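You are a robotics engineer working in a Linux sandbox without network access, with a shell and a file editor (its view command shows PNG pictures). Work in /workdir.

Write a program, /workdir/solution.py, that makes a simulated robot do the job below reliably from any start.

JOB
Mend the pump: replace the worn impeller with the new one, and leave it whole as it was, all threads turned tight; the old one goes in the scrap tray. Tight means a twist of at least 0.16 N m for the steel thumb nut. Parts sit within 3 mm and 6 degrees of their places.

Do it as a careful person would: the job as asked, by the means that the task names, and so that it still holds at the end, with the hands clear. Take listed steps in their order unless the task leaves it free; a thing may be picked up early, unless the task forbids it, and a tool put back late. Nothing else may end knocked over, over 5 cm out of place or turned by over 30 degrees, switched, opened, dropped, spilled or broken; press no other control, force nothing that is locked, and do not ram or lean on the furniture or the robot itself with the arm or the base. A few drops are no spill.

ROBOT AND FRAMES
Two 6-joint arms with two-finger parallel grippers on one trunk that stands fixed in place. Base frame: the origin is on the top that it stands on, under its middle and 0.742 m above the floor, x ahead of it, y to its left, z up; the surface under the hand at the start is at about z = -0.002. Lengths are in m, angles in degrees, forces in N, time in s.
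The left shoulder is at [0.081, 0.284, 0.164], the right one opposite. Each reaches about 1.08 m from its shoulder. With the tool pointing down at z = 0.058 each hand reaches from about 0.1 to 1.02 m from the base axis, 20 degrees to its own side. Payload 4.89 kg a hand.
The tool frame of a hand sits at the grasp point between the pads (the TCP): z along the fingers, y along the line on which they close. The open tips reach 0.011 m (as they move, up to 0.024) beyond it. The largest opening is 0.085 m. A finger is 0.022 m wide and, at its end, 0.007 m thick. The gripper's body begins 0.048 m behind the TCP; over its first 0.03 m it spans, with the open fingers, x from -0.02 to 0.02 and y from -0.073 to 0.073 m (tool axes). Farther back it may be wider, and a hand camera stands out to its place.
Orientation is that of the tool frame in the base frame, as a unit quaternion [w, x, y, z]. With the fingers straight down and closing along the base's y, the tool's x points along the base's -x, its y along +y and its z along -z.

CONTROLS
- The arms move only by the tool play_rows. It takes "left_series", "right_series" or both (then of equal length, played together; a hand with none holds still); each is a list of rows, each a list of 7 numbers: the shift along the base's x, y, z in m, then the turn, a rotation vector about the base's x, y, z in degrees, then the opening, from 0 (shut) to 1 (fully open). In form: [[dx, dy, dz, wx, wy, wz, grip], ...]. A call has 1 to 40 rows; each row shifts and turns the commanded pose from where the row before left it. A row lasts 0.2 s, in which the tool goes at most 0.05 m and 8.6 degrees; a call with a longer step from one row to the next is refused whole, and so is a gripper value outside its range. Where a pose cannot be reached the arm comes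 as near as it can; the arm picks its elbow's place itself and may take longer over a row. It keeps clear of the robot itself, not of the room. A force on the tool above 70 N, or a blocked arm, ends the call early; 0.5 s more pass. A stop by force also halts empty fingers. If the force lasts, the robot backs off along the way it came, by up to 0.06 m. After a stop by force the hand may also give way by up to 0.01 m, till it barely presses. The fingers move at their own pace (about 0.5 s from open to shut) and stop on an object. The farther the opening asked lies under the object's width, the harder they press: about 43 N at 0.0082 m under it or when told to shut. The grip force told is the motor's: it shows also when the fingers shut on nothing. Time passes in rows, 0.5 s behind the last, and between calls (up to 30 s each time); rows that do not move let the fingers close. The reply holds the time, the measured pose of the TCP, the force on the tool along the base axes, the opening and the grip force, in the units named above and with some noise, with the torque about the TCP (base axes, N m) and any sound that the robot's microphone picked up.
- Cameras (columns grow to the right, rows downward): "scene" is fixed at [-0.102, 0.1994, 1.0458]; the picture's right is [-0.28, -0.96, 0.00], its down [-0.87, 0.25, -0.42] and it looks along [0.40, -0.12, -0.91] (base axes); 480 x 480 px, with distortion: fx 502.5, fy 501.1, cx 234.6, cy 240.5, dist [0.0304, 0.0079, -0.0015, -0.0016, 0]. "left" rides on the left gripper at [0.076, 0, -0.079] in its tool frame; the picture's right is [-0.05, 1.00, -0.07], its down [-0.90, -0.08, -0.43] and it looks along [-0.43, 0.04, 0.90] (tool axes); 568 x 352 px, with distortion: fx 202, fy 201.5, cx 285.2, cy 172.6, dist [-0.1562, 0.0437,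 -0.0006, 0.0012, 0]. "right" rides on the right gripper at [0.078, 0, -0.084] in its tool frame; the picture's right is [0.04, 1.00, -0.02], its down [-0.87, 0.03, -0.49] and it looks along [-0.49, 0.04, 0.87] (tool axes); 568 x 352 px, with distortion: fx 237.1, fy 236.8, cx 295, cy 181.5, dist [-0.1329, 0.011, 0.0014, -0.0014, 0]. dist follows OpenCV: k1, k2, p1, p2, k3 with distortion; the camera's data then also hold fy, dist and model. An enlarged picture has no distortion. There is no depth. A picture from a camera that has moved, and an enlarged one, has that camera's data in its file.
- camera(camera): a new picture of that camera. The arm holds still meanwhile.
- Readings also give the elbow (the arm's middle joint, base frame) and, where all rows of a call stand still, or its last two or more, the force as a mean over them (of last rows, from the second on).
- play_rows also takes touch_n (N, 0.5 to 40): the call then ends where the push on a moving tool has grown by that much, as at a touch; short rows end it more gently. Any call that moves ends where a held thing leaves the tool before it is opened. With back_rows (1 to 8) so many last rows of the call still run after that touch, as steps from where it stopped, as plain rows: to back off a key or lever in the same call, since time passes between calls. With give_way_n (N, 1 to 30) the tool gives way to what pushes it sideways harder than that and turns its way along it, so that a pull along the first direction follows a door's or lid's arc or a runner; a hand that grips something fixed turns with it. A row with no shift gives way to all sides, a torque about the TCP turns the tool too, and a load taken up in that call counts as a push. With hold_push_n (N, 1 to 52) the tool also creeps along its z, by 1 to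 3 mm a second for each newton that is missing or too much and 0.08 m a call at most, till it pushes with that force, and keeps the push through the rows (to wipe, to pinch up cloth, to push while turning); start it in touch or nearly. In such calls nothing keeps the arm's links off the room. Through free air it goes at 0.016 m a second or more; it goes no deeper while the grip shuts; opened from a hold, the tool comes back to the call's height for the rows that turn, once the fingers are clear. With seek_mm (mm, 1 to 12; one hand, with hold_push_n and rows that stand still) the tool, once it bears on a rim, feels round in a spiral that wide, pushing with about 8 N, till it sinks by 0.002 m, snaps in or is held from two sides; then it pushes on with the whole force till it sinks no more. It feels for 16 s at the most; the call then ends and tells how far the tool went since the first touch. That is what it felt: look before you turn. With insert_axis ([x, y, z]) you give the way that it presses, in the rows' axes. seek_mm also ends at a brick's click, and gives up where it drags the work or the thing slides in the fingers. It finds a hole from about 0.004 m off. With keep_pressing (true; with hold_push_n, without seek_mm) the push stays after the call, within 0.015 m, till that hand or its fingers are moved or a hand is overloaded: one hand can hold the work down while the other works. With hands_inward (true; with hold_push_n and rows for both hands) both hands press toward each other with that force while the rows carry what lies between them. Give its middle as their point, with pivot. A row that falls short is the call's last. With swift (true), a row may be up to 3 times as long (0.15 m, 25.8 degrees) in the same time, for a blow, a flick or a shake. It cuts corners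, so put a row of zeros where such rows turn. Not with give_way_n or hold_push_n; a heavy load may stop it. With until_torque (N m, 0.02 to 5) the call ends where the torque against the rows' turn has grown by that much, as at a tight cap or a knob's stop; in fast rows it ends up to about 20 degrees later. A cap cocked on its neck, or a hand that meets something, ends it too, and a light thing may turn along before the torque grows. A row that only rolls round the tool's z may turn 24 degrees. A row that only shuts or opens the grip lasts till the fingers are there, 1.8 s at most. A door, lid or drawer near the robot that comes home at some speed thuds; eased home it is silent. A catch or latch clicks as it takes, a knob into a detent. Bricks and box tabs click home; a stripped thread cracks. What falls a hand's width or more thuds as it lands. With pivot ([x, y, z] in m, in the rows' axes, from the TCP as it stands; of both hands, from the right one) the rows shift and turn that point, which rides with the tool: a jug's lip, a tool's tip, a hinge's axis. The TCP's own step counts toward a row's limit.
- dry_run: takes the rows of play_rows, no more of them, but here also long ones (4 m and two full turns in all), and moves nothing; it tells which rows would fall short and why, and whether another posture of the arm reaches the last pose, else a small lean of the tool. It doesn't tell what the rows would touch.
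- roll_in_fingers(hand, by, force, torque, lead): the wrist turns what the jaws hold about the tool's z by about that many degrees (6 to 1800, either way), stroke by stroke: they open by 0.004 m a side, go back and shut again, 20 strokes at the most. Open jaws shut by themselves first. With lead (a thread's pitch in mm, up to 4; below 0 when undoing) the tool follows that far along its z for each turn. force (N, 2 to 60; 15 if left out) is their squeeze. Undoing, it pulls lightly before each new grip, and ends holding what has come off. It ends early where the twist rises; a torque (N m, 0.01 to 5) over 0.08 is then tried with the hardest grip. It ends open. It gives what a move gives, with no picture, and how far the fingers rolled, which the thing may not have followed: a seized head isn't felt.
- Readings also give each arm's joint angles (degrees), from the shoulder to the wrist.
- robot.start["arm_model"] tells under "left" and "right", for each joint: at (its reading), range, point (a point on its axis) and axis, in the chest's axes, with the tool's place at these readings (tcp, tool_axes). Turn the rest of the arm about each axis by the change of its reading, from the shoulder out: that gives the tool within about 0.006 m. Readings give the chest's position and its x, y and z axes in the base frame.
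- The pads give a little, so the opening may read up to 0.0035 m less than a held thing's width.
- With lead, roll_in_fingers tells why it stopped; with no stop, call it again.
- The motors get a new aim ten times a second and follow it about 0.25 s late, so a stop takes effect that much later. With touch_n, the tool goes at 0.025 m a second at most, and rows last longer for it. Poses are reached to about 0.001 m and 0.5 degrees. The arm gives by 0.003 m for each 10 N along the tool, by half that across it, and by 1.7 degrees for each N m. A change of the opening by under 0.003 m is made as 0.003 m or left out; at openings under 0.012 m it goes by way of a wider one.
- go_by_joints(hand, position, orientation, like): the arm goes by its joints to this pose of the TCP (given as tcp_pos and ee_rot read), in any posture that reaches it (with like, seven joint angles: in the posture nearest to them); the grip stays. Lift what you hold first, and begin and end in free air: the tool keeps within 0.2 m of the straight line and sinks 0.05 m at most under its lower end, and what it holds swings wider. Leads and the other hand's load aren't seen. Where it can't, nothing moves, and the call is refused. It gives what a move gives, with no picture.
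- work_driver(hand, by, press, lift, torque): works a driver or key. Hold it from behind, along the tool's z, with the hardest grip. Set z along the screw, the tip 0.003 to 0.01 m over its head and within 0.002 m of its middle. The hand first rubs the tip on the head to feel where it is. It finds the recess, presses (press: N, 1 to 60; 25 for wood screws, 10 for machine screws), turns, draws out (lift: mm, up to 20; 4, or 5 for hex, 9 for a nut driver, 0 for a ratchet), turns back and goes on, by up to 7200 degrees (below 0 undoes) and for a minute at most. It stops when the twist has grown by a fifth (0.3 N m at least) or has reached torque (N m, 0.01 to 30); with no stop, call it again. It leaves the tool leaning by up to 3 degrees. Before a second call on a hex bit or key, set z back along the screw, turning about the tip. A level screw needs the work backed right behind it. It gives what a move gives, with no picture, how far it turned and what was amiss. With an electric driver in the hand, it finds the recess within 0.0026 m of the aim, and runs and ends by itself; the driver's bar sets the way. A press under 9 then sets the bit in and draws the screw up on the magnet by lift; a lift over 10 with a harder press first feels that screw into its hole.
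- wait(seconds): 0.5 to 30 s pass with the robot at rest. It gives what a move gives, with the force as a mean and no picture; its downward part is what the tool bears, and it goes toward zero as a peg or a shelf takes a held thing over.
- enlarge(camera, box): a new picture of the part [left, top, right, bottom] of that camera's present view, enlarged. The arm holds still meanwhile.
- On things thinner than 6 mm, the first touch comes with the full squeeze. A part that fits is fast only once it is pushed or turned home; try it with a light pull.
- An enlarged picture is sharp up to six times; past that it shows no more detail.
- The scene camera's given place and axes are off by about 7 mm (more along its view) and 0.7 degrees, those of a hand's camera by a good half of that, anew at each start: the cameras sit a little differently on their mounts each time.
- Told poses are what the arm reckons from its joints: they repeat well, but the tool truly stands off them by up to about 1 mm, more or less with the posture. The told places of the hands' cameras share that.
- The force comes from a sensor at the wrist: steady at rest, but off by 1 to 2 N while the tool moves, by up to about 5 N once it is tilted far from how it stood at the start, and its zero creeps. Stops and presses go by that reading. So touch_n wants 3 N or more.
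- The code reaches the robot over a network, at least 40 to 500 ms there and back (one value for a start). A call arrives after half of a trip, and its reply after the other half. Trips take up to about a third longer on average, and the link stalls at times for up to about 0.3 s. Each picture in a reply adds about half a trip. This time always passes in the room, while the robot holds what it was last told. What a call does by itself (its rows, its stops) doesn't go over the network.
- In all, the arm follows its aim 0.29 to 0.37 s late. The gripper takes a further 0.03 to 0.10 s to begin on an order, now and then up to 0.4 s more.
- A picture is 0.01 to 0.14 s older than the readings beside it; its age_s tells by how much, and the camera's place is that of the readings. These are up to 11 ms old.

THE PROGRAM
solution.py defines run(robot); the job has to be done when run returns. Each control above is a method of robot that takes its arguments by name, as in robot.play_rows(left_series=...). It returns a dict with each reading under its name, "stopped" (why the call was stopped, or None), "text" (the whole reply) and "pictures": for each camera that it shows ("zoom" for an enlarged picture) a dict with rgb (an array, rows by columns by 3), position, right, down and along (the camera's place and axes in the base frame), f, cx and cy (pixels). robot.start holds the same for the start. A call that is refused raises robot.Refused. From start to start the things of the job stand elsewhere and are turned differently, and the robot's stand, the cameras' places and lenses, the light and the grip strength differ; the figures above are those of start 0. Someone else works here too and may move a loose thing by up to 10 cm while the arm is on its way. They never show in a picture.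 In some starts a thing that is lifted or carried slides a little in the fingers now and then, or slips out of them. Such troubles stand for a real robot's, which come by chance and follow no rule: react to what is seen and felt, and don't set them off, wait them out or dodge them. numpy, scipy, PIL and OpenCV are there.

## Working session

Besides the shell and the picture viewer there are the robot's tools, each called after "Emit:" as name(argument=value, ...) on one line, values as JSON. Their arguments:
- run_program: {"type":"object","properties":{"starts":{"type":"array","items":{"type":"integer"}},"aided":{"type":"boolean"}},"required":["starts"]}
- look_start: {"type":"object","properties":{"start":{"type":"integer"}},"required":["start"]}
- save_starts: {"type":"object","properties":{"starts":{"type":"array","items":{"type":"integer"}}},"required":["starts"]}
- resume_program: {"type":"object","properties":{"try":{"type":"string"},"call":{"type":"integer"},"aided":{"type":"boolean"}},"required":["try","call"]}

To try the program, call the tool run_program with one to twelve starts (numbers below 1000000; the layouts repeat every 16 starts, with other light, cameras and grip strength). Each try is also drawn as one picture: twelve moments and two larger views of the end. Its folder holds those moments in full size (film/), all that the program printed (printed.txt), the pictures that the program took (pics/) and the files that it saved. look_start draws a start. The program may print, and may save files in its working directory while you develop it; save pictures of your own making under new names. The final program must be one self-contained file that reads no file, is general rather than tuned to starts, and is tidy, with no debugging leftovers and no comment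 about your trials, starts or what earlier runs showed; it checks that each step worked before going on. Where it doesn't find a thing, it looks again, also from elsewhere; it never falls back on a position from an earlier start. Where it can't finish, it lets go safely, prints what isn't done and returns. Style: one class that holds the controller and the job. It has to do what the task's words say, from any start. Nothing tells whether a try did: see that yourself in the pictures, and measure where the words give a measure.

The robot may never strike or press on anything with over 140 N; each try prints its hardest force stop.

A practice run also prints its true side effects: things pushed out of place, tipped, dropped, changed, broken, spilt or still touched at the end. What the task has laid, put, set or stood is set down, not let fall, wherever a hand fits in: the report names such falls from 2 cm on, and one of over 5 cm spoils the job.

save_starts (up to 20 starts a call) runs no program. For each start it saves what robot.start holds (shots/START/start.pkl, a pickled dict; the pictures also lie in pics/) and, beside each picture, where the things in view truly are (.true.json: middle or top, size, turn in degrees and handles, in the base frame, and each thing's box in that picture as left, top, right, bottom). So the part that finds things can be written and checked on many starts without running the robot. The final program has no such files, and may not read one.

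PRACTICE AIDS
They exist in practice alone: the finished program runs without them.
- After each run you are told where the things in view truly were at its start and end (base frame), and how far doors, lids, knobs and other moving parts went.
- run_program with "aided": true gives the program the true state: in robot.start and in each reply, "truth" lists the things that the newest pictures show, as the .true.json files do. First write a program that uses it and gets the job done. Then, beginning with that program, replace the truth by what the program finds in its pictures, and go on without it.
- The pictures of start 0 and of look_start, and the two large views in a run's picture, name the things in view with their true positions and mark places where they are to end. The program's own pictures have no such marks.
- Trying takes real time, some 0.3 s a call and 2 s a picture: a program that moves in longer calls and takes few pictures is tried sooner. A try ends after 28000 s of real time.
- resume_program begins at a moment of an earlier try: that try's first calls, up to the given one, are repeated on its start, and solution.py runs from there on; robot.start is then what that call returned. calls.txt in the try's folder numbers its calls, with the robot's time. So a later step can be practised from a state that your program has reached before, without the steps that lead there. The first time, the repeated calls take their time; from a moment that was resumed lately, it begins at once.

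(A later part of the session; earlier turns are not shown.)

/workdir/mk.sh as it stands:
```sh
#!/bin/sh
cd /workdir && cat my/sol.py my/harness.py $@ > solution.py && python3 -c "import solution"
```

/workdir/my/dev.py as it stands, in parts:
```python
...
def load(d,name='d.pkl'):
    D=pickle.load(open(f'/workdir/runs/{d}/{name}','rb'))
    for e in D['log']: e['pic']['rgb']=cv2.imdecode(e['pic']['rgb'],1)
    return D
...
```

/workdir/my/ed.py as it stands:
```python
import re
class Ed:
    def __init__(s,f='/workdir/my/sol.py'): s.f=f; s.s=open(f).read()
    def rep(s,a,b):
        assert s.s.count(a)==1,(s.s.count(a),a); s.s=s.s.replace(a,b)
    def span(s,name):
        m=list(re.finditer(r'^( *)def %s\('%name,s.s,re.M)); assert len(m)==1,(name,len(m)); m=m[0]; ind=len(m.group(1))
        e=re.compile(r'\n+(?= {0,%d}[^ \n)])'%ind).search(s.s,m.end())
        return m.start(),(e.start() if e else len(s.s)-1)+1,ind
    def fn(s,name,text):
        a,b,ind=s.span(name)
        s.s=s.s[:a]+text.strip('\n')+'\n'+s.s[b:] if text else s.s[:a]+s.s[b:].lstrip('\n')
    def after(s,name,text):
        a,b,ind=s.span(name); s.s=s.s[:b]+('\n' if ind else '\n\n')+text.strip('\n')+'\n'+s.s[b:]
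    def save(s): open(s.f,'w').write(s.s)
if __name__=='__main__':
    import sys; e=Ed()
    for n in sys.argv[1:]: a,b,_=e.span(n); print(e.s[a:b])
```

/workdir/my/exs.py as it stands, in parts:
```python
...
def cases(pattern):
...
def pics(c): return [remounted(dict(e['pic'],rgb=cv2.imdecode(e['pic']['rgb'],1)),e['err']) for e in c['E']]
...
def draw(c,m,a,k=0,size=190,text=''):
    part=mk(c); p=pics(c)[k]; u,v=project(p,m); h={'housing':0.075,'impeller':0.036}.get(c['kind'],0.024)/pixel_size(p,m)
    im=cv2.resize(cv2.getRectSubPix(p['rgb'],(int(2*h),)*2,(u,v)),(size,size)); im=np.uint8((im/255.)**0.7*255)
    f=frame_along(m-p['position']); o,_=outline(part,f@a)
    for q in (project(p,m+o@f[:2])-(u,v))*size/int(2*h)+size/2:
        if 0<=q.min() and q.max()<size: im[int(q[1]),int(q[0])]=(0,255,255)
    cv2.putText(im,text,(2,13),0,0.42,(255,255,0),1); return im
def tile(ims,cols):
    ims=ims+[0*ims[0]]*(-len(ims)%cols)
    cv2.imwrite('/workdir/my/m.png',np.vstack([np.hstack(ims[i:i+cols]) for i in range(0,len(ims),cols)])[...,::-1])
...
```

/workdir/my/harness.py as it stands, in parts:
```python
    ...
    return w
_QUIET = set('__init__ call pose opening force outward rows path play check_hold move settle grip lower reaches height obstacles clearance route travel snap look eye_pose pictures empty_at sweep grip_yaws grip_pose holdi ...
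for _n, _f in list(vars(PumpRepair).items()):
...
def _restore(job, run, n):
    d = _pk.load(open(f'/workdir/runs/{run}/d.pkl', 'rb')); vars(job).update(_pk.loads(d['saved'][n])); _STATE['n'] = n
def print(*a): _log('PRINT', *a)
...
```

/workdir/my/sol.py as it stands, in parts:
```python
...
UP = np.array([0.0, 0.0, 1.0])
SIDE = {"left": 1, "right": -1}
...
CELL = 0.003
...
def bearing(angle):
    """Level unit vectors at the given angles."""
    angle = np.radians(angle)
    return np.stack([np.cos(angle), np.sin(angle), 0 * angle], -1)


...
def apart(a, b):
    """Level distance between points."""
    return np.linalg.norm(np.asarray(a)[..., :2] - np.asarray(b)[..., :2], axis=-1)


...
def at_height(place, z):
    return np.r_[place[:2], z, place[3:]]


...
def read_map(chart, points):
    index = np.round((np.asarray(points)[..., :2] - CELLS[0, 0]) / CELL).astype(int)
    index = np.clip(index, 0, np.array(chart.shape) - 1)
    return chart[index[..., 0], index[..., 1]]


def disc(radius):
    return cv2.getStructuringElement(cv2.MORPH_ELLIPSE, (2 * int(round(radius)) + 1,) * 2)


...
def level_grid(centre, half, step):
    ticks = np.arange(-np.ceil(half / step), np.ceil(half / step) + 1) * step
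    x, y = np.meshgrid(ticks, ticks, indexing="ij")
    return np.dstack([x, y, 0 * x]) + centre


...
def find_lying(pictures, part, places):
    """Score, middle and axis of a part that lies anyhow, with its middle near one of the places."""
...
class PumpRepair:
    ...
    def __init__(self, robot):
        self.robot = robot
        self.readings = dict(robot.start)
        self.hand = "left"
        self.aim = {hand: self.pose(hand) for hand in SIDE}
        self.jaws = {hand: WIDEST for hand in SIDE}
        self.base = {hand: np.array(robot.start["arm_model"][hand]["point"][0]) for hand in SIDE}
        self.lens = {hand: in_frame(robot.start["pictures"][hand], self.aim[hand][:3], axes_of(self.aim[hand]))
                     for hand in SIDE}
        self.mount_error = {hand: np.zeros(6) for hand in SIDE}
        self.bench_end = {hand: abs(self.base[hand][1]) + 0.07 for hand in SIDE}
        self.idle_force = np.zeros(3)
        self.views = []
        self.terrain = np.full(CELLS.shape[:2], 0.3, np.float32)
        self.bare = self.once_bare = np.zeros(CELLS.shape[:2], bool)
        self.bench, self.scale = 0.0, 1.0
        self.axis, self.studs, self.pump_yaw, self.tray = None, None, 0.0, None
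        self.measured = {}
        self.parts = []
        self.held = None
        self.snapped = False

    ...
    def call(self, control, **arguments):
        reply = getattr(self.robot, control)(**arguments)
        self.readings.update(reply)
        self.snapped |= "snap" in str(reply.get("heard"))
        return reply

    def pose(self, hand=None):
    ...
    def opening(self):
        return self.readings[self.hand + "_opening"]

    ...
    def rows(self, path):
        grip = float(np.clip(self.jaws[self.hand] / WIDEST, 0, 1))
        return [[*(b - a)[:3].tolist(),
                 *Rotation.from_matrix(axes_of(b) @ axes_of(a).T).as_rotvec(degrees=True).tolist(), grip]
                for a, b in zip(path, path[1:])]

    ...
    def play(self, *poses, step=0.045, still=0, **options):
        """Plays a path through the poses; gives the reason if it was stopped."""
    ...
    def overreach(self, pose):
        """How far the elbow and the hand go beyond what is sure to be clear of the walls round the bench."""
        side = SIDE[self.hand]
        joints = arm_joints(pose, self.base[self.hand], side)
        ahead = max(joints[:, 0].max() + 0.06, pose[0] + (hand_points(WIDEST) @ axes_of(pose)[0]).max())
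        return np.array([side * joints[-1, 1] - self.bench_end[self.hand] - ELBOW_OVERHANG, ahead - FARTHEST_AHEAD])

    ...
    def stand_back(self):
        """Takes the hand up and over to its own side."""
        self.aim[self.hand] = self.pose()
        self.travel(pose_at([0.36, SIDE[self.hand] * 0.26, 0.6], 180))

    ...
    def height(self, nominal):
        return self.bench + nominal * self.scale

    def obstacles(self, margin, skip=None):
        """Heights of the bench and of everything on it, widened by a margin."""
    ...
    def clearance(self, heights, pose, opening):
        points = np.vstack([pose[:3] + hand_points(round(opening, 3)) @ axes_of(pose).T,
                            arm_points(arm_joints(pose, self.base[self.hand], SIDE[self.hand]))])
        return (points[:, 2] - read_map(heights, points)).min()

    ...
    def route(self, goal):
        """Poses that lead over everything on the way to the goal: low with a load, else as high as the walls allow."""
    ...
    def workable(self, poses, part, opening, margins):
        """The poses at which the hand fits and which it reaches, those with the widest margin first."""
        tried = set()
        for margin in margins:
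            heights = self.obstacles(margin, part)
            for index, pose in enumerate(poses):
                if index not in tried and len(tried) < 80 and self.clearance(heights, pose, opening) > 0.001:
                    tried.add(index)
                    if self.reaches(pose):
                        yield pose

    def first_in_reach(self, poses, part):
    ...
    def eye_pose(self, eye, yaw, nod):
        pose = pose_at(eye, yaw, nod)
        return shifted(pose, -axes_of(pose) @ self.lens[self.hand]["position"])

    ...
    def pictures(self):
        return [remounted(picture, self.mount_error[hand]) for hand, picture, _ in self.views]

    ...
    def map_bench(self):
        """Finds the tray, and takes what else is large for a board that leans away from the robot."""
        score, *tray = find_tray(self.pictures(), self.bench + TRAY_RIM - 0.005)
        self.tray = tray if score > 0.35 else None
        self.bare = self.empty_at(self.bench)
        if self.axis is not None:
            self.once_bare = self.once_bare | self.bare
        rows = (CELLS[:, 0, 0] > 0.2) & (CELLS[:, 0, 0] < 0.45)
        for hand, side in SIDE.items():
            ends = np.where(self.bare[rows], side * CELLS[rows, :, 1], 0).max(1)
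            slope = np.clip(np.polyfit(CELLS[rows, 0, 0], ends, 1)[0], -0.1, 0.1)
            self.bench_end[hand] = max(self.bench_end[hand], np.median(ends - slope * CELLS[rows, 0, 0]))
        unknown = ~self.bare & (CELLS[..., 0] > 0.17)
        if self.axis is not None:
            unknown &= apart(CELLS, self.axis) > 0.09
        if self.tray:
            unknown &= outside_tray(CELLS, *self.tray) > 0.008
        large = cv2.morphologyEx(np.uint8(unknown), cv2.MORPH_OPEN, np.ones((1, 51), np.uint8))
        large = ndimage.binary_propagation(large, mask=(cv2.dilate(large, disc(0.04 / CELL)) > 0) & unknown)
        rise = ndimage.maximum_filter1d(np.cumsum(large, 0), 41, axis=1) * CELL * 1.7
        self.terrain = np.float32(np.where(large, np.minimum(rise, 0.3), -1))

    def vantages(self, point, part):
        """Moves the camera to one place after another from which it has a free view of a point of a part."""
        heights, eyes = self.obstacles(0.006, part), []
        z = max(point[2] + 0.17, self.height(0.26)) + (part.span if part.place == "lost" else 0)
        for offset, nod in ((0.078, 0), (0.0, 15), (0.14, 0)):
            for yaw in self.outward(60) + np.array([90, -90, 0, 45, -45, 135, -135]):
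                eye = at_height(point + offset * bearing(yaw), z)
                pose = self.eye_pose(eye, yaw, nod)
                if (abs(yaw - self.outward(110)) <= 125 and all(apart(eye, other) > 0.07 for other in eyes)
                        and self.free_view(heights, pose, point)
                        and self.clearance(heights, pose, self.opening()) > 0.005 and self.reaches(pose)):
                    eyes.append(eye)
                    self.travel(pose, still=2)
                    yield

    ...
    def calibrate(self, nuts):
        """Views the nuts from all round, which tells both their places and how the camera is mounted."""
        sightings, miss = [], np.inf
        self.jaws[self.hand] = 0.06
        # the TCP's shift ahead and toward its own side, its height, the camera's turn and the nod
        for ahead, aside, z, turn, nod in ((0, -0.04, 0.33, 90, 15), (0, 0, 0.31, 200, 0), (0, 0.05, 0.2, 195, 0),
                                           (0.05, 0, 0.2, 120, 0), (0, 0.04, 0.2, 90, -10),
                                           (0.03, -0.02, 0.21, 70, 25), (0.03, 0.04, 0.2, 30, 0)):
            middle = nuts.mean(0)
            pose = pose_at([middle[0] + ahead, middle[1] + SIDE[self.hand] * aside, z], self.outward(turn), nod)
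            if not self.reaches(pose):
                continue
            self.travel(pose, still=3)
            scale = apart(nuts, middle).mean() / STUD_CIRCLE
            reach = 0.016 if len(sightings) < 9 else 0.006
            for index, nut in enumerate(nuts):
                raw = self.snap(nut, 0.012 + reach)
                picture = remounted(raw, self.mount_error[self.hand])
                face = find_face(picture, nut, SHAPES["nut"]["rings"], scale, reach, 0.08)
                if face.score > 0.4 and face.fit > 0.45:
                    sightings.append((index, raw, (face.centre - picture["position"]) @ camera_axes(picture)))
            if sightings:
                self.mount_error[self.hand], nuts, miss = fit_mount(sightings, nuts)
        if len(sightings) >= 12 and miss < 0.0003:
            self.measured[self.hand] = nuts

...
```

View /workdir/my/m.png

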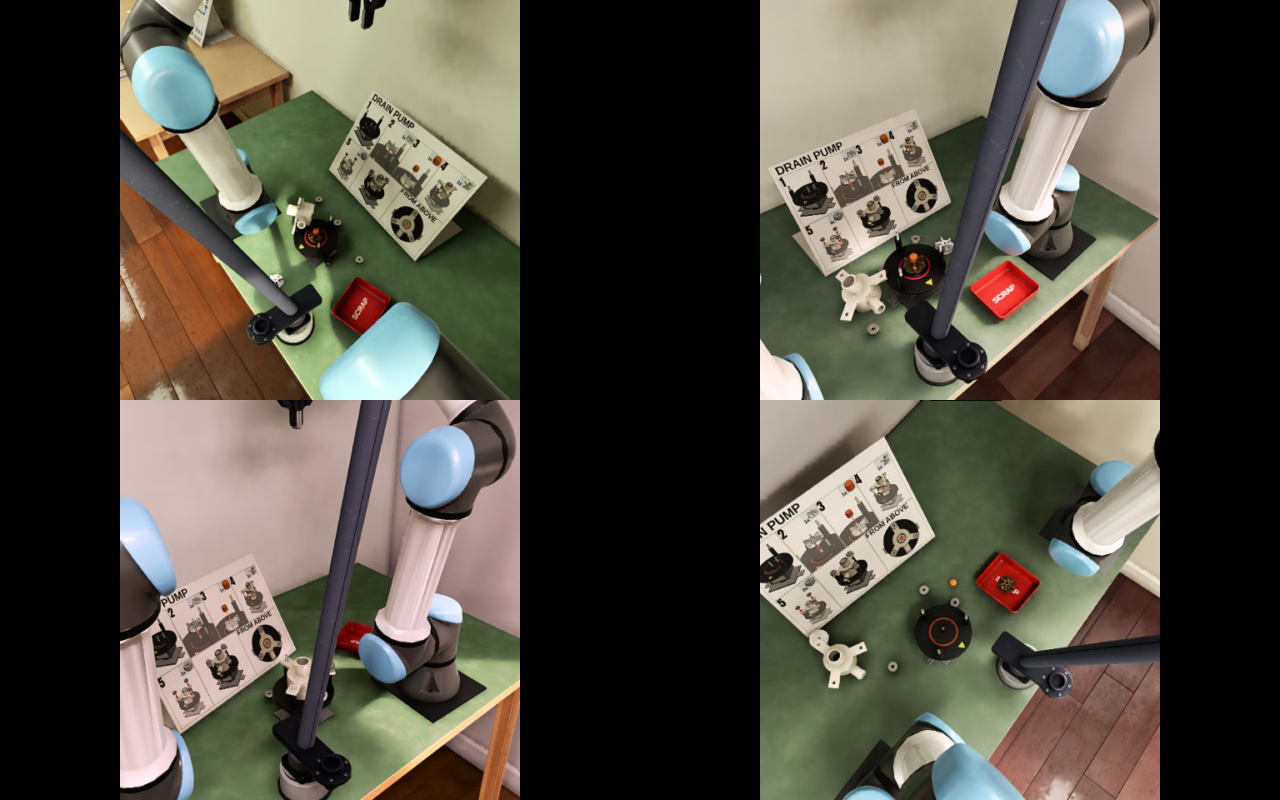

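```bash
cd /workdir; for f in $(grep -l "left the tool" runs/0[01]*/log.txt runs/02[0-3]*/log.txt 2>/dev/null); do echo == $f; grep -B4 "left the tool" $f | grep -v "find_\|TRUE" | sed -e 's/  */ /g' | cut -c1-190 | tail -8; done 2>&1 | head -70; ls -d runs/0[12]* | sed 's/_start.*//' | uniq -c | tr '\n' ' '
```

```text
== runs/016_start0/log.txt
 119 273.5 > set_down [ 0.2397 -0.06 0.0234 300. 0. 0. ], bench
 120 277.2 . play 15 [ 0.2393 -0.06 0.1629 300.2544] F [-0.2, 0.4, 0.4] Tz 0.01 o 0.0 g 35.1 ['heard: thud', 'stopped in row 14: the held thing left the tool']
--
 170 567.7 > parking <thumb nut hand [0.2371 0.0518 0.127 ] y-2.8>, False
 171 567.7 < parking [ 0.2816 0.1651 0.0234 180. 0. 0. ] <thumb nut hand [0.2371 0.0518 0.127 ] y-2.8>
 171 567.7 > set_down [ 0.2816 0.1651 0.0234 180. 0. 0. ], bench
 172 574.6 . play 29 [ 0.2819 0.165 0.0975 180.2292] F [-0.5, 0.8, 0.1] Tz 0.02 o 0.0224 g 42.6 
 173 578.4 . play 16 {'touch_n': 5} [ 0.2823 0.1653 0.0357 180.2292] F [-0.8, 0.6, 0.7] Tz 0.02 o 0.0 g 33.9 ['stopped in row 16: the held thing left the tool']
== runs/016_start1/log.txt
 160 585.1 > parking <thumb nut hand [0.2409 0.1345 0.1286] y-3.5>, False
 161 585.1 < parking [ 0.1666 -0.0141 0.0223 30. 0. 0. ] <thumb nut hand [0.2409 0.1345 0.1286] y-3.5>
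 161 585.1 > set_down [ 0.1666 -0.0141 0.0223 30. 0. 0. ], bench
 162 592.9 . play 34 [ 0.1672 -0.0132 0.0974 29.7964] F [-0.5, 0.9, -1.3] Tz 0.04 o 0.0224 g 33.0 
 163 596.7 . play 16 {'touch_n': 5} [ 0.1673 -0.0132 0.0344 29.9071] F [0.5, 1.0, -0.5] Tz 0.03 o 0.0 g 26.5 ['stopped in row 16: the held thing left the tool']
== runs/017_start0/log.txt
 318 831.9 !! fit_cap RuntimeError('the arm was stopped on its way (stopped in row 3 (right hand): the held thing left the tool; the commanded pose is now the measured one)')
 318 831.9 !! mend RuntimeError('the arm was stopped on its way (stopped in row 3 (right hand): the held thing left the tool; the commanded pose is now the measured one)')
--
 self.move(pose, step=0.01)
 ~~~~~~~~~^^^^^^^^^^^^^^^^^
 File "solution.py", line 509, in move
 raise RuntimeError(f"the arm was stopped on its way ({stopped})")
RuntimeError: the arm was stopped on its way (stopped in row 3 (right hand): the held thing left the tool; the commanded pose is now the measured one)
== runs/017_start1/log.txt
 327 830.6 !! fit_impeller RuntimeError('the arm was stopped on its way (stopped in row 3 (left hand): the held thing left the tool; the commanded pose is now the measured one)')
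 327 830.6 !! mend RuntimeError('the arm was stopped on its way (stopped in row 3 (left hand): the held thing left the tool; the commanded pose is now the measured one)')
--
 self.move(pose, step=0.01)
 ~~~~~~~~~^^^^^^^^^^^^^^^^^
 File "solution.py", line 509, in move
 raise RuntimeError(f"the arm was stopped on its way ({stopped})")
RuntimeError: the arm was stopped on its way (stopped in row 3 (left hand): the held thing left the tool; the commanded pose is now the measured one)
== runs/017_start11/log.txt
 317 855.1 !! fit_cap RuntimeError('the arm was stopped on its way (stopped in row 3 (right hand): the held thing left the tool; the commanded pose is now the measured one)')
 317 855.1 !! mend RuntimeError('the arm was stopped on its way (stopped in row 3 (right hand): the held thing left the tool; the commanded pose is now the measured one)')
--
 self.move(pose, step=0.01)
 ~~~~~~~~~^^^^^^^^^^^^^^^^^
 File "solution.py", line 509, in move
 raise RuntimeError(f"the arm was stopped on its way ({stopped})")
RuntimeError: the arm was stopped on its way (stopped in row 3 (right hand): the held thing left the tool; the commanded pose is now the measured one)
== runs/021_start1/log.txt
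 167 308.2 > put_aside 
 167 308.2 > parking <thumb nut hand [0.164 0.183 0.128] y-3.3>, False
 168 308.2 < parking [ 0.2853 0.2287 0.0233 90. 0. 0. ] <thumb nut hand [0.164 0.183 0.128] y-3.3>
 168 308.2 > set_down [ 0.2853 0.2287 0.0233 90. 0. 0. ], bench
 169 314.8 . play 27 [ 0.286 0.2284 0.0677 89.919 ] F [0.3, 0.9, 0.4] Tz 0.0 o 0.0 g 26.4 ['stopped in row 27: the held thing left the tool']
== runs/021_start2/log.txt
 229 694.4 > slip_over <new impeller hand [ 0.3067 -0.0698 0.0139] y33.0>, 0.1077, (235.4817, 295.4817, 175.4817, 355.4817), 38
 231 696.1 . play 12 [ 0.2837 -0.046 0.097 241.8489] F [0.1, -1.0, -1.0] Tz 0.0 o 0.0 g 35.1 ['stopped in row 4: the held thing left the tool']
--
 351 869.1 . play 18 {'touch_n': 5} [ 0.2033 0.0424 0.1238 235.5384] F [0.4, -1.0, 0.2] Tz 0.02 o 0.0013 g 0.1 ['stopped in row 16: touch']
 352 873.9 . play 20 {'hold_push_n': 52} [ 0.2037 0.0424 0.1218 235.6932] F [-4.8, -11.6, 50.5] Tz 0.02 o 0.0 g 34.7 ['heard: snap']
 353 875.0 . play 1 [ 0.2035 0.0424 0.122 235.0261] F [2.2, -6.1, 27.0] Tz 0.04 o 0.0 g 34.9 
 354 876.9 . play 1 [ 0.2007 0.0415 0.1227 235.5384] F [1.7, 0.2, 6.1] Tz 0.01 o 0.0 g 34.5 
 355 877.9 . play 1 [ 0.201 0.0419 0.1294 235.5384] F [0.7, -0.9, -0.3] Tz 0.0 o 0.002 g 0.2 ['stopped in row 1: the held thing left the tool']
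== runs/021_start3/log.txt
 313 911.4 . play 3 [ 0.1755 0.1504 0.1506 123.5382] F [-0.9, 0.7, 0.1] Tz -0.01 o 0.0023 g 0.1 ['stops so far: 1, the hardest at 70 N']
 314 915.3 . play 18 {'touch_n': 5} [ 0.1757 0.1504 0.1228 123.6392] F [-0.4, 0.6, 1.5] Tz 0.0 o 0.0 g 32.3 ['stops so far: 1, the hardest at 70 N', 'stopped in row 16: touch']
 315 920.1 . play 20 {'hold_push_n': 52} [ 0.1762 0.1498 0.1211 123.5382] F [-10.9, 6.6, 53.5] Tz 0.02 o 0.0 g 31.8 ['heard: snap', 'stops so far: 1, the hardest at 70 N']
 316 921.1 . play 1 [ 0.1758 0.1502 0.1214 123.5382] F [-2.8, 1.0, 24.6] Tz 0.01 o 0.0 g 32.3 ['stops so far: 1, the hardest at 70 N']
 317 922.4 . play 1 [ 0.1742 0.1516 0.1219 123.2821] F [0.1, 1.7, 0.6] Tz -0.01 o 0.0021 g 0.1 ['stops so far: 1, the hardest at 70 N', 'stopped in row 1: the held thing left the tool']
== runs/021_start4/log.txt
 312 919.0 . play 20 {'hold_push_n': 52} [ 0.173 -0.0794 0.1182 236.2056] F [-7.7, -9.9, 54.0] Tz 0.0 o 0.0075 g 9.5 
 313 920.3 . play 1 [ 0.1732 -0.0793 0.1186 236.2056] F [-0.5, -0.3, 3.5] Tz 0.01 o 0.0088 g 0.1 ['stopped in row 1: the held thing left the tool']
--
 360 982.2 . play 3 [ 0.1729 -0.0794 0.1628 236.2056] F [-0.9, -0.5, 1.2] Tz -0.02 o 0.0013 g 0.0 
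 361 986.0 . play 18 {'touch_n': 5} [ 0.1729 -0.0793 0.1351 236.2056] F [0.3, -0.9, 1.8] Tz 0.0 o 0.0 g 9.7 ['stopped in row 16: touch']
 362 990.8 . play 20 {'hold_push_n': 52} [ 0.1735 -0.0793 0.1333 236.2056] F [-7.4, -10.0, 53.1] Tz 0.0 o 0.0 g 9.6 ['heard: snap']
      1 runs/010       1 runs/011      12 runs/012       2 runs/013       1 runs/014       4 runs/015       4 runs/016       6 runs/017       1 runs/018       1 runs/019       1 runs/020       6 runs/021       6 runs/022      12 runs/023       8 runs/024       1 runs/026       1 runs/027       1 runs/028       6 runs/029 
```

```bash
cd /workdir/my; cat > /tmp/e6.py <<'EOF'
from ed import *
e=Ed()
e.fn("move",'''
    def move(self, *poses, step=0.045, still=0, slack=1):
        """Goes through free air, and makes sure that it arrives."""
        for _ in range(4):
            stopped = self.play(*poses, step=step, still=still)
            if stopped and "left the tool" not in stopped:
                raise RuntimeError(f"the arm was stopped on its way ({stopped})")
            error = (self.pose() - poses[-1]) / slack
            if np.linalg.norm(error[:3]) < 0.0018 and np.linalg.norm(error[3:]) < 1.2:
                return
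            self.aim[self.hand], poses = self.pose(), poses[-1:]
        self.missed[self.hand].append(poses[-1])
        raise LookupError("the arm cannot reach a pose that the job needs")
''')
e.save()
EOF
cd ..; python3 - <<'EOF'
import pickle
EOF
grep -n "" runs/029_start15/calls.txt | sed -n '275,279p' | cut -c1-400; grep -h "fell short\|fall short\|short" runs/029_start15/log.txt | grep -v dry | head -3 | cut -c1-300
```

```text
275:275 742.9 s dry_run
276:276 745.4 s play_rows
277:277 746.8 s play_rows
278:278 748.1 s play_rows
279:279 749.5 s play_rows
```

```bash
cd /workdir; cat > my/x_a.py <<'EOF'
def _experiment(job):
    d = _pk.load(open('/workdir/runs/029_start15/d.pkl', 'rb')); n = max(k for k in d['saved'] if k <= 274)
    _restore(job, '029_start15', n); job.aim = {h: job.pose(h) for h in SIDE}; job.jaws['right'] = 0.0524
    part = job.parts[-1]; yaw = 330
    pose = job.eye_pose(at_height(part.top + 0.078 * bearing(yaw), job.height(0.26)), yaw, 0)
    path = job.path(job.route(pose), 0.045, 8.3)
    w = _sys.stdout.write
    w(f'{np.array(path)}\n'); w(job.robot.dry_run(right_series=job.rows(path))['text'][:300] + '\n')
    r = job.call('play_rows', right_series=job.rows(path + path[-1:] * 2)); w('\n'.join(l for l in r['text'].split('\n') if not l.startswith(('left', 'chest'))) + f'\n{job.pose()}\n')
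    job.aim['right'] = job.pose()
    r = job.call('play_rows', right_series=job.rows([job.pose(), pose, pose, pose])); w(f'{job.pose()}\n')
EOF
./mk.sh my/x_a.py
```

```text
(no output)
```

Emit:
resume_program(try="029_start15", call=274)

```text
start 15: the program ran to its end; ended at 747 s after 3 calls; force stops 0; side effects: none; picture: runs/030_start15/film.png
truly, at the start (base frame, m): new impeller middle [0.129, 0.187, 0.005], turned -61.0 degrees; pump housing middle [0.196, 0.061, 0.1], turned -89.0 degrees; steel thumb nut middle [0.249, 0.062, 0.114], turned -89.0 degrees; steel thumb nut middle [0.168, 0.106, 0.114], turned -89.0 degrees; steel thumb nut middle [0.17, 0.014, 0.115], turned -103.0 degrees; worn impeller middle [0.195, 0.061, 0.077], turned -89.0 degrees; scrap top [0.269, -0.113, 0.001], turned -23.0 degrees; leaflet middle [0.502, 0.182, 0.131], turned -83.0 degrees
truly, at the end (base frame, m): new impeller middle [0.099, 0.098, 0.005], turned -62.0 degrees; pump housing middle [0.272, 0.301, 0.033], turned -90.0 degrees; steel thumb nut middle [0.241, 0.194, 0.004], turned -44.0 degrees; steel thumb nut middle [0.148, -0.062, 0.004], turned -135.0 degrees; worn impeller middle [0.27, -0.114, 0.009], turned -85.0 degrees; scrap top [0.269, -0.113, 0.001], turned -23.0 degrees; scrap tray middle [0.269, -0.113, 0.012], turned -23.0 degrees; leaflet middle [0.502, 0.182, 0.131], turned -83.0 degrees
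[[  0.1321   0.1859   0.0238 329.1366   5.0598   8.8417]
 [  0.1321   0.1859   0.0594 329.1366   5.0598   8.8417]
 [  0.1321   0.1859   0.0951 329.1366   5.0598   8.8417]
 [  0.1321   0.1859   0.1307 329.1366   5.0598   8.8417]
 [  0.1321   0.1859   0.1663 329.1366   5.0598   8.8417]
 [  0.1284   0.1904   0.1663 329.5683   2.5299   4.4209]
 [  0.1247   0.1949   0.1663 330.       0.       0.    ]
 [  0.1247   0.1949   0.1663 330.       0.       0.    ]]
every row is in reach
time_s: 745.4
right_tcp_pos: [0.1257, 0.1928, 0.1666]
right_ee_rot: [-0.007, 0.966, -0.26, -0.015]
right_force: [-1.2, -0.2, 1.1]
right_mean force: [-1.07, -0.29, 1.11]
right_wrist_torque: [0.06, -0.19, 0.01]
right_opening: 0.0524
right_grasp_force: 0.0
right_joint angles: [70.6, 19.1, 0.0, 94.8, 114.4, 88.3, -79.2]
right_elbow: [0.0989, -0.2869, 0.566]
right joints allow a turn about the tool's z of: [50.0, -20.0]
[  0.1257   0.1928   0.1666 329.8715   1.2207   1.4506]
[  0.1257   0.1928   0.1666 329.8715   1.2207   1.4506]
```

```bash
cd /workdir/my; cat >> /tmp/e6.py <<'EOF'
e=Ed()
e.rep("""        self.idle_force = np.zeros(3)
""","""        self.missed = {hand: [] for hand in SIDE}
        self.idle_force = np.zeros(3)
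""")
e.fn("reaches",'''
    def can_follow(self, poses):
        """Whether the arm can follow the poses and keep off the walls."""
        path = self.path(poses, 0.15, 45)
        path = path[:-1:len(path) // 38 + 1] + path[-1:]
        beyond = np.array([self.overreach(pose) for pose in path])
        if (beyond > np.maximum(beyond[0], 0) + 0.003).any():
            return False
        try:
            return "fall short" not in self.robot.dry_run(**{self.hand + "_series": self.rows(path)})["text"]
        except self.robot.Refused:
            return False
''')
e.fn("route",'''
    def routes(self, goal):
        """Series of poses that lead over everything to the goal: for an empty hand a high one first, then a low one."""
        start, heights = self.aim[self.hand], self.obstacles(0.015)
        path = self.path([at_height(goal, start[2])], 0.02 if self.held else 0.04, 8)
        needs = [pose[2] + 0.012 - self.clearance(heights, pose, max(self.opening(), self.jaws[self.hand]))
                 for pose in path]
        if self.held:
            load = self.held.radius * bearing(np.arange(0, 360, 20.0)) * np.linspace(0, 1, 5)[:, None, None]
            floors = [max(read_map(heights, pose[:3] + load).max() + 0.018, self.bench + 0.04) for pose in path]
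            needs = np.maximum(needs, np.array(floors) + self.held.height + self.held.offset[2])
        needs = np.r_[start[2], np.maximum(ndimage.maximum_filter1d(needs, 3), self.bench + 0.055), goal[2]]
        levels = np.minimum(np.maximum.accumulate(needs), np.maximum.accumulate(needs[::-1])[::-1])
        low = [at_height(pose, z) for pose, z in zip(path, levels[1:])]
        high = low if self.held else [self.raised(pose, min(needs.max(), 0.32)) for pose in low]
        return [low + [goal]] if np.allclose(high, low) else [high + [goal], low + [goal]]

    def raised(self, pose, z):
        """A pose raised toward a height, as far as the elbow keeps off the wall."""
        higher = (at_height(pose, level) for level in np.arange(z, pose[2], -0.02))
        return next((high for high in higher if self.overreach(high)[0] < 0), pose)

    def reaches(self, goal, *further):
        """Whether the arm can travel to the goal, and on through further poses."""
        if any(apart(goal, pose) < 0.01 and np.abs(goal - pose)[3:].max() < 5 for pose in self.missed[self.hand]):
            return False
        return any(self.can_follow([*route, *further]) for route in reversed(self.routes(goal)))
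''')
e.fn("travel",'''
    def travel(self, goal, **options):
        *higher, lowest = self.routes(goal)
        self.move(*next(filter(self.can_follow, higher), lowest), step=0.03 if self.held else 0.045, **options)

    def view_from(self, pose):
        """Brings the hand to rest at about a pose, if it gets there."""
        reached = self.reaches(pose)
        if reached:
            self.travel(pose, still=3, slack=10)
        return reached
''')
e.rep("""            if self.reaches(pose):
                self.travel(pose, still=2)
                pictures.append(""","""            if self.view_from(pose):
                pictures.append(""")
e.rep("""> 0.005 and self.reaches(pose)):
                    eyes.append(eye)
                    self.travel(pose, still=2)
""","""> 0.005 and self.view_from(pose)):
                    eyes.append(eye)
""")
e.rep("""                if self.reaches(pose):
                    self.travel(pose, still=2)
""","""                if self.view_from(pose):
""")
e.rep("""            if not self.reaches(pose):
                continue
            self.travel(pose, still=3)
""","""            if not self.view_from(pose):
                continue
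""")
e.rep("SIDE[self.hand] * 0.26, 0.6], 180))","SIDE[self.hand] * 0.26, 0.6], 180), slack=10)")
e.rep("""        large = ndimage.binary_propagation(large, mask=(cv2.dilate(large, disc(0.04 / CELL)) > 0) & unknown)""",
"""        fringe = (cv2.dilate(large, disc(0.04 / CELL)) > 0) & unknown & ~self.once_bare
        large = ndimage.binary_propagation(large, mask=fringe)""")
e.save()
h=open('harness.py').read()
h=h.replace("overreach vacant'","overreach vacant can_follow routes raised view_from'")
open('harness.py','w').write(h)
EOF
PYTHONPATH=. python3 /tmp/e6.py; python3 -c "import sol"; grep -n "self.route(" sol.py; cd ..; ./hl 029_start4 242 502 150 | grep -v "< sight False\|survey\|TRUE.*\(nut\|cap\|imp\)" | head -12; sed -i 's/glob.glob(.\/workdir\/runs\/02\[1-9\]_\*.)+glob.glob(.\/workdir\/runs\/03\*.)/glob.glob("\/workdir\/runs\/"+sys.argv[1])/' my/t41.py; cd my; python3 t41.py '029_start[48]' | wc -l; python3 t42.py
```

```text
242 HEARD 'thud'
242 . play 12 [0.233 0.064 0.168 238.977] F [-1.0, -1.1, 0.9] Tz 0.01 o 0.041 g 0.1 ['heard: thud']
242 PRINT SLIP housing [0.233 0.065 0.169]
243 !! set_down LookupError('the housing slipped out of the fingers')
243 !! put_aside LookupError('the housing slipped out of the fingers')
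243 PRINT housing slipped out of fingers
243 > remove <housing lost [0.233 0.064 0.169] y-3.8>
243 > ex [0.233 0.064 -0.005], 0.022, 0.008 246 TRUE pump housing (0.229, 0.038, 0.046) -86.0 21
=> (0.181, [0.237 0.049 0.041], [0. 0. 1.])
=> (0.147, [0.237 0.054 0.040], [0. -0.01 1. ])
=> (0.181, [0.250 -0.022 0.025], [-0.86 0.51 0.01])
=> (0.164, [0.164 0.078 0.034], [0.82 -0.58 0.01])
27
029_start4 258 r housing [0.229, 0.038] *(0.22 0.04)1.99 (0.39 0.02)0.55 (0.38 -0.30)0.54 (0.26 0.00)0.44 (0.17 0.06)0.44
029_start4 439 r housing [0.229, 0.038] *(0.22 0.04)1.99 (0.39 0.01)0.55 (0.26 0.01)0.55 (0.38 -0.30)0.54 (0.52 -0.31)0.49
029_start4 520 l housing [0.229, 0.038] *(0.22 0.04)1.78 (0.51 -0.40)0.92 (0.47 -0.37)0.78 (0.00 -0.32)0.63 (0.40 -0.33)0.59
029_start4 896 r housing [0.229, 0.038] *(0.22 0.04)2.04 (0.38 -0.30)0.55 (0.39 0.01)0.55 (0.17 0.06)0.47 (0.26 0.00)0.46
029_start4 980 r housing [0.229, 0.038] *(0.22 0.04)2.04 (0.38 -0.30)0.55 (0.39 0.01)0.55 (0.17 0.06)0.47 (0.26 0.00)0.45
029_start4 1179 r housing [0.229, 0.038] *(0.22 0.04)2.01 (0.39 0.01)0.55 (0.38 -0.30)0.55 (0.52 -0.31)0.48 (0.17 0.06)0.48
029_start4 1261 l housing [0.229, 0.038] *(0.22 0.04)1.78 (0.52 -0.40)0.92 (0.47 -0.38)0.80 (0.01 -0.32)0.65 (0.40 -0.33)0.60
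029_start8 191 r third th [0.218, -0.035] *(0.22 -0.03)2.74 (0.15 0.12)0.66 (0.11 0.07)0.62 (0.38 -0.14)0.56 (0.46 0.24)0.54
029_start8 323 r new impe None (0.43 0.24)1.49 (0.40 -0.14)0.53 (0.53 -0.17)0.45 (-0.01 0.31)0.44 (0.16 0.12)0.30
029_start8 479 r new impe None (0.43 0.23)1.52 (0.40 -0.14)0.51 (0.14 0.11)0.44 (-0.03 0.32)0.39 (-0.08 -0.29)0.33
029_start8 532 l new impe None (0.44 0.23)1.62 (-0.02 -0.31)1.14 (0.52 -0.19)0.90 (0.40 -0.14)0.55 (-0.07 0.22)0.40Traceback (most recent call last):
  File "/workdir/my/t42.py", line 17, in <module>
    ims=ims[:9]; ims+=[0*ims[0]]*(-len(ims)%3); cv2.imwrite('m.png',np.vstack([np.hstack(ims[i:i+3]) for i in range(0,len(ims),3)]))
                         ~~~^^^
IndexError: list index out of range
```

```bash
cd /workdir/my; cat > t44.py <<'EOF'
from exs import *
C=[c for c in cases('029_start[34]')+cases('024_start[689]') if c['kind']=='housing']
seen={}; ims=[]
for c in C:
    c['E']=[e for e in c['E'] if e['tag'][0]!='face_of']
    T={tuple(o['centre']):o for e in c['E'] for o in e['truth'] or [] if o['name']=='pump housing'}
    T=[o for o in T.values() if apart(o['centre'],c['spot'])<0.05]
    key=(c['run'],str(T),c['rise']); seen[key]=seen.get(key,0)+1
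    if seen[key]>2 or len(c['E'])<2: continue
    s=c['scale']; neck=SimpleNamespace(kind='neck',height=0.03*s,radius=0.0155*s,span=0.0155*s,body=np.array([(0.0153,0,0.0298)])*s,circles=np.array([(0.012,0)])*s)
    pl=np.vstack([level_grid(c['spot']+UP*z,c['reach']+0.025,neck.span/7).reshape(-1,3) for z in np.arange(0.02,0.075+c['rise'],neck.span/7)])
    t=time.time(); f=find_lying(pics(c),neck,pl)
    print(c['run'],c['n'],c['rise'],[(o['centre'],o['tilt']) for o in T],'%.2f'%f.score,f.middle-f.axis*0.022*s,'%.0f'%np.degrees(np.arccos(f.axis[2])),'%.0fs'%(time.time()-t))
    if T: ims.append(draw(c,f.middle-f.axis*0.022*s,f.axis,0,260,'%.2f'%f.score))
tile(ims[:15],5)
EOF
python3 t44.py
```

```text
029_start3 294 0.008 [([0.174, 0.229, 0.098], 84)] 0.25 [0.226 0.239 0.068] 73 6s
029_start3 322 0.008 [([0.174, 0.229, 0.098], 84)] 0.26 [0.195 0.167 0.059] 73 6s
029_start4 243 0.008 [([0.229, 0.038, 0.046], 21)] 0.36 [0.236 0.049 0.051] 2 6s
029_start4 282 0.008 [([0.229, 0.038, 0.046], 21)] 0.36 [0.23  0.041 0.047] 15 5s
029_start4 317 0.008 [] 0.25 [0.158 0.047 0.041] 75 5s
029_start4 335 0.046 [] 0.22 [ 0.152 -0.071  0.11 ] 90 7s
029_start4 345 0.046 [] 0.25 [ 0.174 -0.002  0.097] 90 7s
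029_start4 401 0.008 [] 0.14 [-0.054 -0.112  0.022] 89 6s
029_start4 880 0.008 [([0.229, 0.038, 0.046], 21)] 0.32 [0.232 0.052 0.049] 1 6s
029_start4 965 0.008 [([0.229, 0.038, 0.046], 21)] 0.34 [0.233 0.049 0.049] 3 6s
029_start4 1005 0.008 [([0.229, 0.038, 0.046], 21)] 0.37 [0.228 0.041 0.049] 17 5s
024_start6 549 0.008 [] 0.29 [ 0.314 -0.072  0.031] 18 6s
024_start6 574 0.008 [([0.304, -0.078, 0.031], 0)] 0.30 [ 0.344 -0.049  0.046] 103 5s
024_start6 583 0.046 [] 0.24 [0.195 0.077 0.085] 88 11s
024_start6 592 0.046 [] 0.20 [0.226 0.113 0.169] 91 12s
024_start6 652 0.008 [] 0.15 [ 0.112 -0.139  0.027] 110 11s
024_start6 706 0.008 [([0.263, -0.146, 0.031], 0)] 0.39 [ 0.266 -0.2    0.025] 90 6s
024_start6 752 0.008 [([0.285, -0.091, 0.031], 0)] 0.36 [ 0.285 -0.093  0.032] 3 6s
024_start8 497 0.008 [([0.361, -0.484, 0.127], 2), ([0.38, -0.45, 0.111], 13)] 0.24 [ 0.315 -0.483  0.053] 72 5s
024_start8 525 0.046 [([0.182, 0.059, 0.169], 2), ([0.194, 0.056, 0.168], 2), ([0.158, 0.072, 0.156], 32)] 0.20 [0.216 0.016 0.1  ] 68 12s
024_start8 535 0.046 [([0.233, 0.076, 0.17], 17), ([0.229, 0.068, 0.169], 17), ([0.198, 0.096, 0.155], 31)] 0.18 [0.203 0.057 0.163] 91 12s
024_start8 544 0.046 [([0.193, 0.099, 0.17], 17), ([0.19, 0.091, 0.17], 16), ([0.21, 0.126, 0.156], 32)] 0.18 [0.167 0.054 0.095] 83 13s
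024_start8 554 0.046 [([0.153, 0.03, 0.17], 17), ([0.149, 0.022, 0.17], 17), ([0.117, 0.051, 0.156], 32)] 0.19 [0.172 0.026 0.121] 59 12s
024_start8 564 0.046 [([0.182, 0.009, 0.168], 4), ([0.19, 0.008, 0.168], 3), ([0.149, 0.03, 0.152], 17)] 0.21 [0.234 0.058 0.161] 82 13s
024_start8 573 0.046 [([0.218, 0.031, 0.169], 6), ([0.204, 0.053, 0.14], 47)] 0.25 [0.274 0.034 0.142] 91 12s
024_start8 583 0.046 [] 0.30 [0.16  0.058 0.091] 90 12s
024_start8 593 0.008 [] 0.06 [ 0.09  -0.189  0.033] 122 6s
024_start8 602 0.008 [] 0.15 [ 0.237 -0.132  0.019] 71 6s
024_start9 1298 0.046 [] 0.20 [0.198 0.096 0.143] 91 11s
024_start9 1308 0.046 [] 0.19 [0.186 0.021 0.134] 63 11s
024_start9 1365 0.008 [] 0.11 [ 0.223 -0.166  0.057] 90 7s
024_start9 1375 0.008 [] 0.14 [ 0.215 -0.176  0.042] 151 6s
024_start9 1438 0.008 [([0.27, 0.316, 0.031], 0)] 0.35 [0.272 0.316 0.031] 1 5s
024_start9 1461 0.008 [([0.449, 0.3, 0.031], 0)] 0.35 [0.449 0.298 0.031] 3 6s
024_start9 1487 0.008 [([0.448, 0.299, 0.031], 0)] 0.35 [0.45  0.299 0.032] 3 6s
024_start9 1511 0.008 [([0.449, 0.3, 0.031], 0)] 0.32 [0.45  0.298 0.028] 4 6s
024_start9 1564 0.008 [([0.43, 0.341, 0.031], 0)] 0.36 [0.431 0.34  0.031] 0 5s
024_start9 1589 0.008 [([0.301, 0.299, 0.031], 0)] 0.35 [0.304 0.296 0.031] 5 6s
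```

View /workdir/my/m.png

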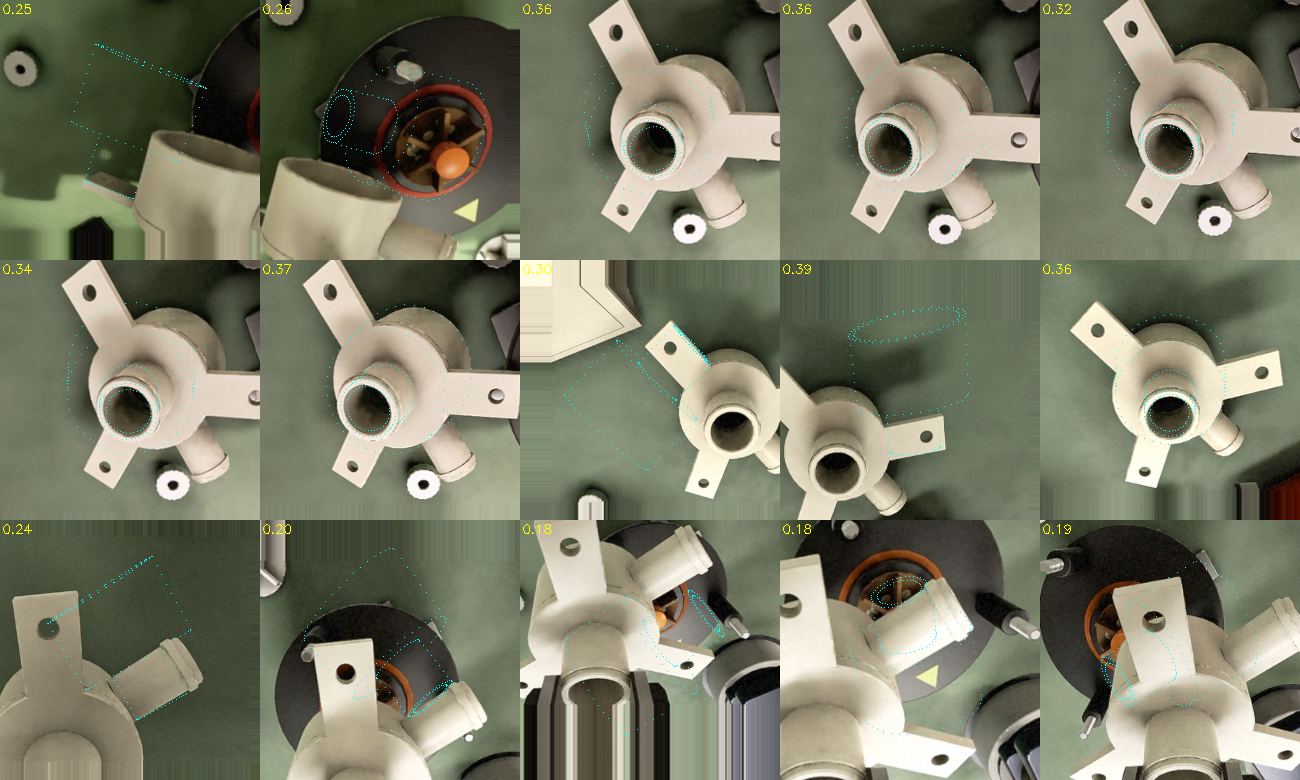

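```bash
cd /workdir/my; python3 - <<'EOF'
s=open('t44.py').read()
s=s.replace("height=0.03*s,radius=0.0155*s,span=0.0155*s,body=np.array([(0.0153,0,0.0298)])*s","height=0.074*s,radius=0.068*s,span=0.033*s,body=np.array([(0.0153,0,0.0298),(0.033,0.0298,0.036)])*s")
s=s.replace("c['reach']+0.025,neck.span/7","c['reach']+0.01,0.002").replace("np.arange(0.02,0.075+c['rise'],neck.span/7)","np.arange(0.026,0.055+c['rise'],0.002)")
s=s.replace("print(c['run'],c['n'],c['rise'],[(o['centre'],o['tilt']) for o in T],","print(c['n'],[(o['centre'],o['tilt']) for o in T[-1:]],")
open('t44.py','w').write(s)
EOF
python3 t44.py
```

```text
294 [([0.174, 0.229, 0.098], 84)] 0.16 [0.225 0.228 0.04 ] 74 6s
322 [([0.174, 0.229, 0.098], 84)] 0.15 [0.225 0.228 0.039] 73 6s
243 [([0.229, 0.038, 0.046], 21)] 0.26 [0.223 0.031 0.029] 19 7s
282 [([0.229, 0.038, 0.046], 21)] 0.26 [0.224 0.031 0.031] 20 7s
317 [] 0.19 [0.144 0.092 0.033] 90 7s
335 [] 0.13 [0.186 0.02  0.107] 89 9s
345 [] 0.09 [ 0.19  -0.087  0.153] 158 9s
401 [] 0.09 [-0.018 -0.198  0.023] 75 9s
880 [([0.229, 0.038, 0.046], 21)] 0.24 [0.222 0.032 0.029] 20 8s
965 [([0.229, 0.038, 0.046], 21)] 0.27 [0.226 0.034 0.031] 15 8s
1005 [([0.229, 0.038, 0.046], 21)] 0.23 [0.222 0.024 0.031] 27 7s
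549 [] 0.16 [ 0.288 -0.063  0.009] 33 6s
574 [([0.304, -0.078, 0.031], 0)] 0.20 [ 0.304 -0.078  0.009] 2 6s
583 [] 0.12 [0.211 0.095 0.114] 90 7s
592 [] 0.15 [0.193 0.058 0.12 ] 88 8s
652 [] 0.05 [ 0.184 -0.119  0.053] 89 7s
706 [([0.263, -0.146, 0.031], 0)] 0.33 [ 0.262 -0.146  0.009] 1 6s
752 [([0.285, -0.091, 0.031], 0)] 0.34 [ 0.284 -0.091  0.014] 1 6s
497 [([0.38, -0.45, 0.111], 13)] 0.23 [ 0.319 -0.485  0.04 ] 88 6s
525 [([0.158, 0.072, 0.156], 32)] 0.16 [0.231 0.094 0.098] 91 8s
535 [([0.198, 0.096, 0.155], 31)] 0.13 [0.178 0.085 0.125] 65 8s
544 [([0.21, 0.126, 0.156], 32)] 0.08 [0.215 0.117 0.125] 84 8s
554 [([0.117, 0.051, 0.156], 32)] 0.15 [0.094 0.043 0.125] 65 8s
564 [([0.149, 0.03, 0.152], 17)] 0.15 [ 0.136 -0.018  0.114] 84 8s
573 [([0.204, 0.053, 0.14], 47)] 0.14 [0.252 0.035 0.144] 83 7s
583 [] 0.17 [0.15  0.13  0.146] 90 7s
593 [] 0.08 [ 0.093 -0.149  0.021] 69 7s
602 [] 0.08 [ 0.138 -0.232  0.026] 72 7s
1298 [] 0.14 [0.212 0.115 0.144] 91 7s
1308 [] 0.12 [0.22  0.11  0.145] 91 8s
1365 [] 0.10 [ 0.204 -0.125  0.042] 73 7s
1375 [] 0.06 [ 0.234 -0.198  0.028] 65 7s
1438 [([0.27, 0.316, 0.031], 0)] 0.33 [0.27  0.316 0.008] 0 6s
1461 [([0.449, 0.3, 0.031], 0)] 0.31 [0.449 0.301 0.008] 1 7s
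1487 [([0.448, 0.299, 0.031], 0)] 0.31 [0.448 0.299 0.008] 0 6s
1511 [([0.449, 0.3, 0.031], 0)] 0.31 [0.449 0.301 0.008] 1 6s
1564 [([0.43, 0.341, 0.031], 0)] 0.29 [0.429 0.342 0.007] 1 6s
1589 [([0.301, 0.299, 0.031], 0)] 0.28 [0.301 0.298 0.006] 1 6s
```

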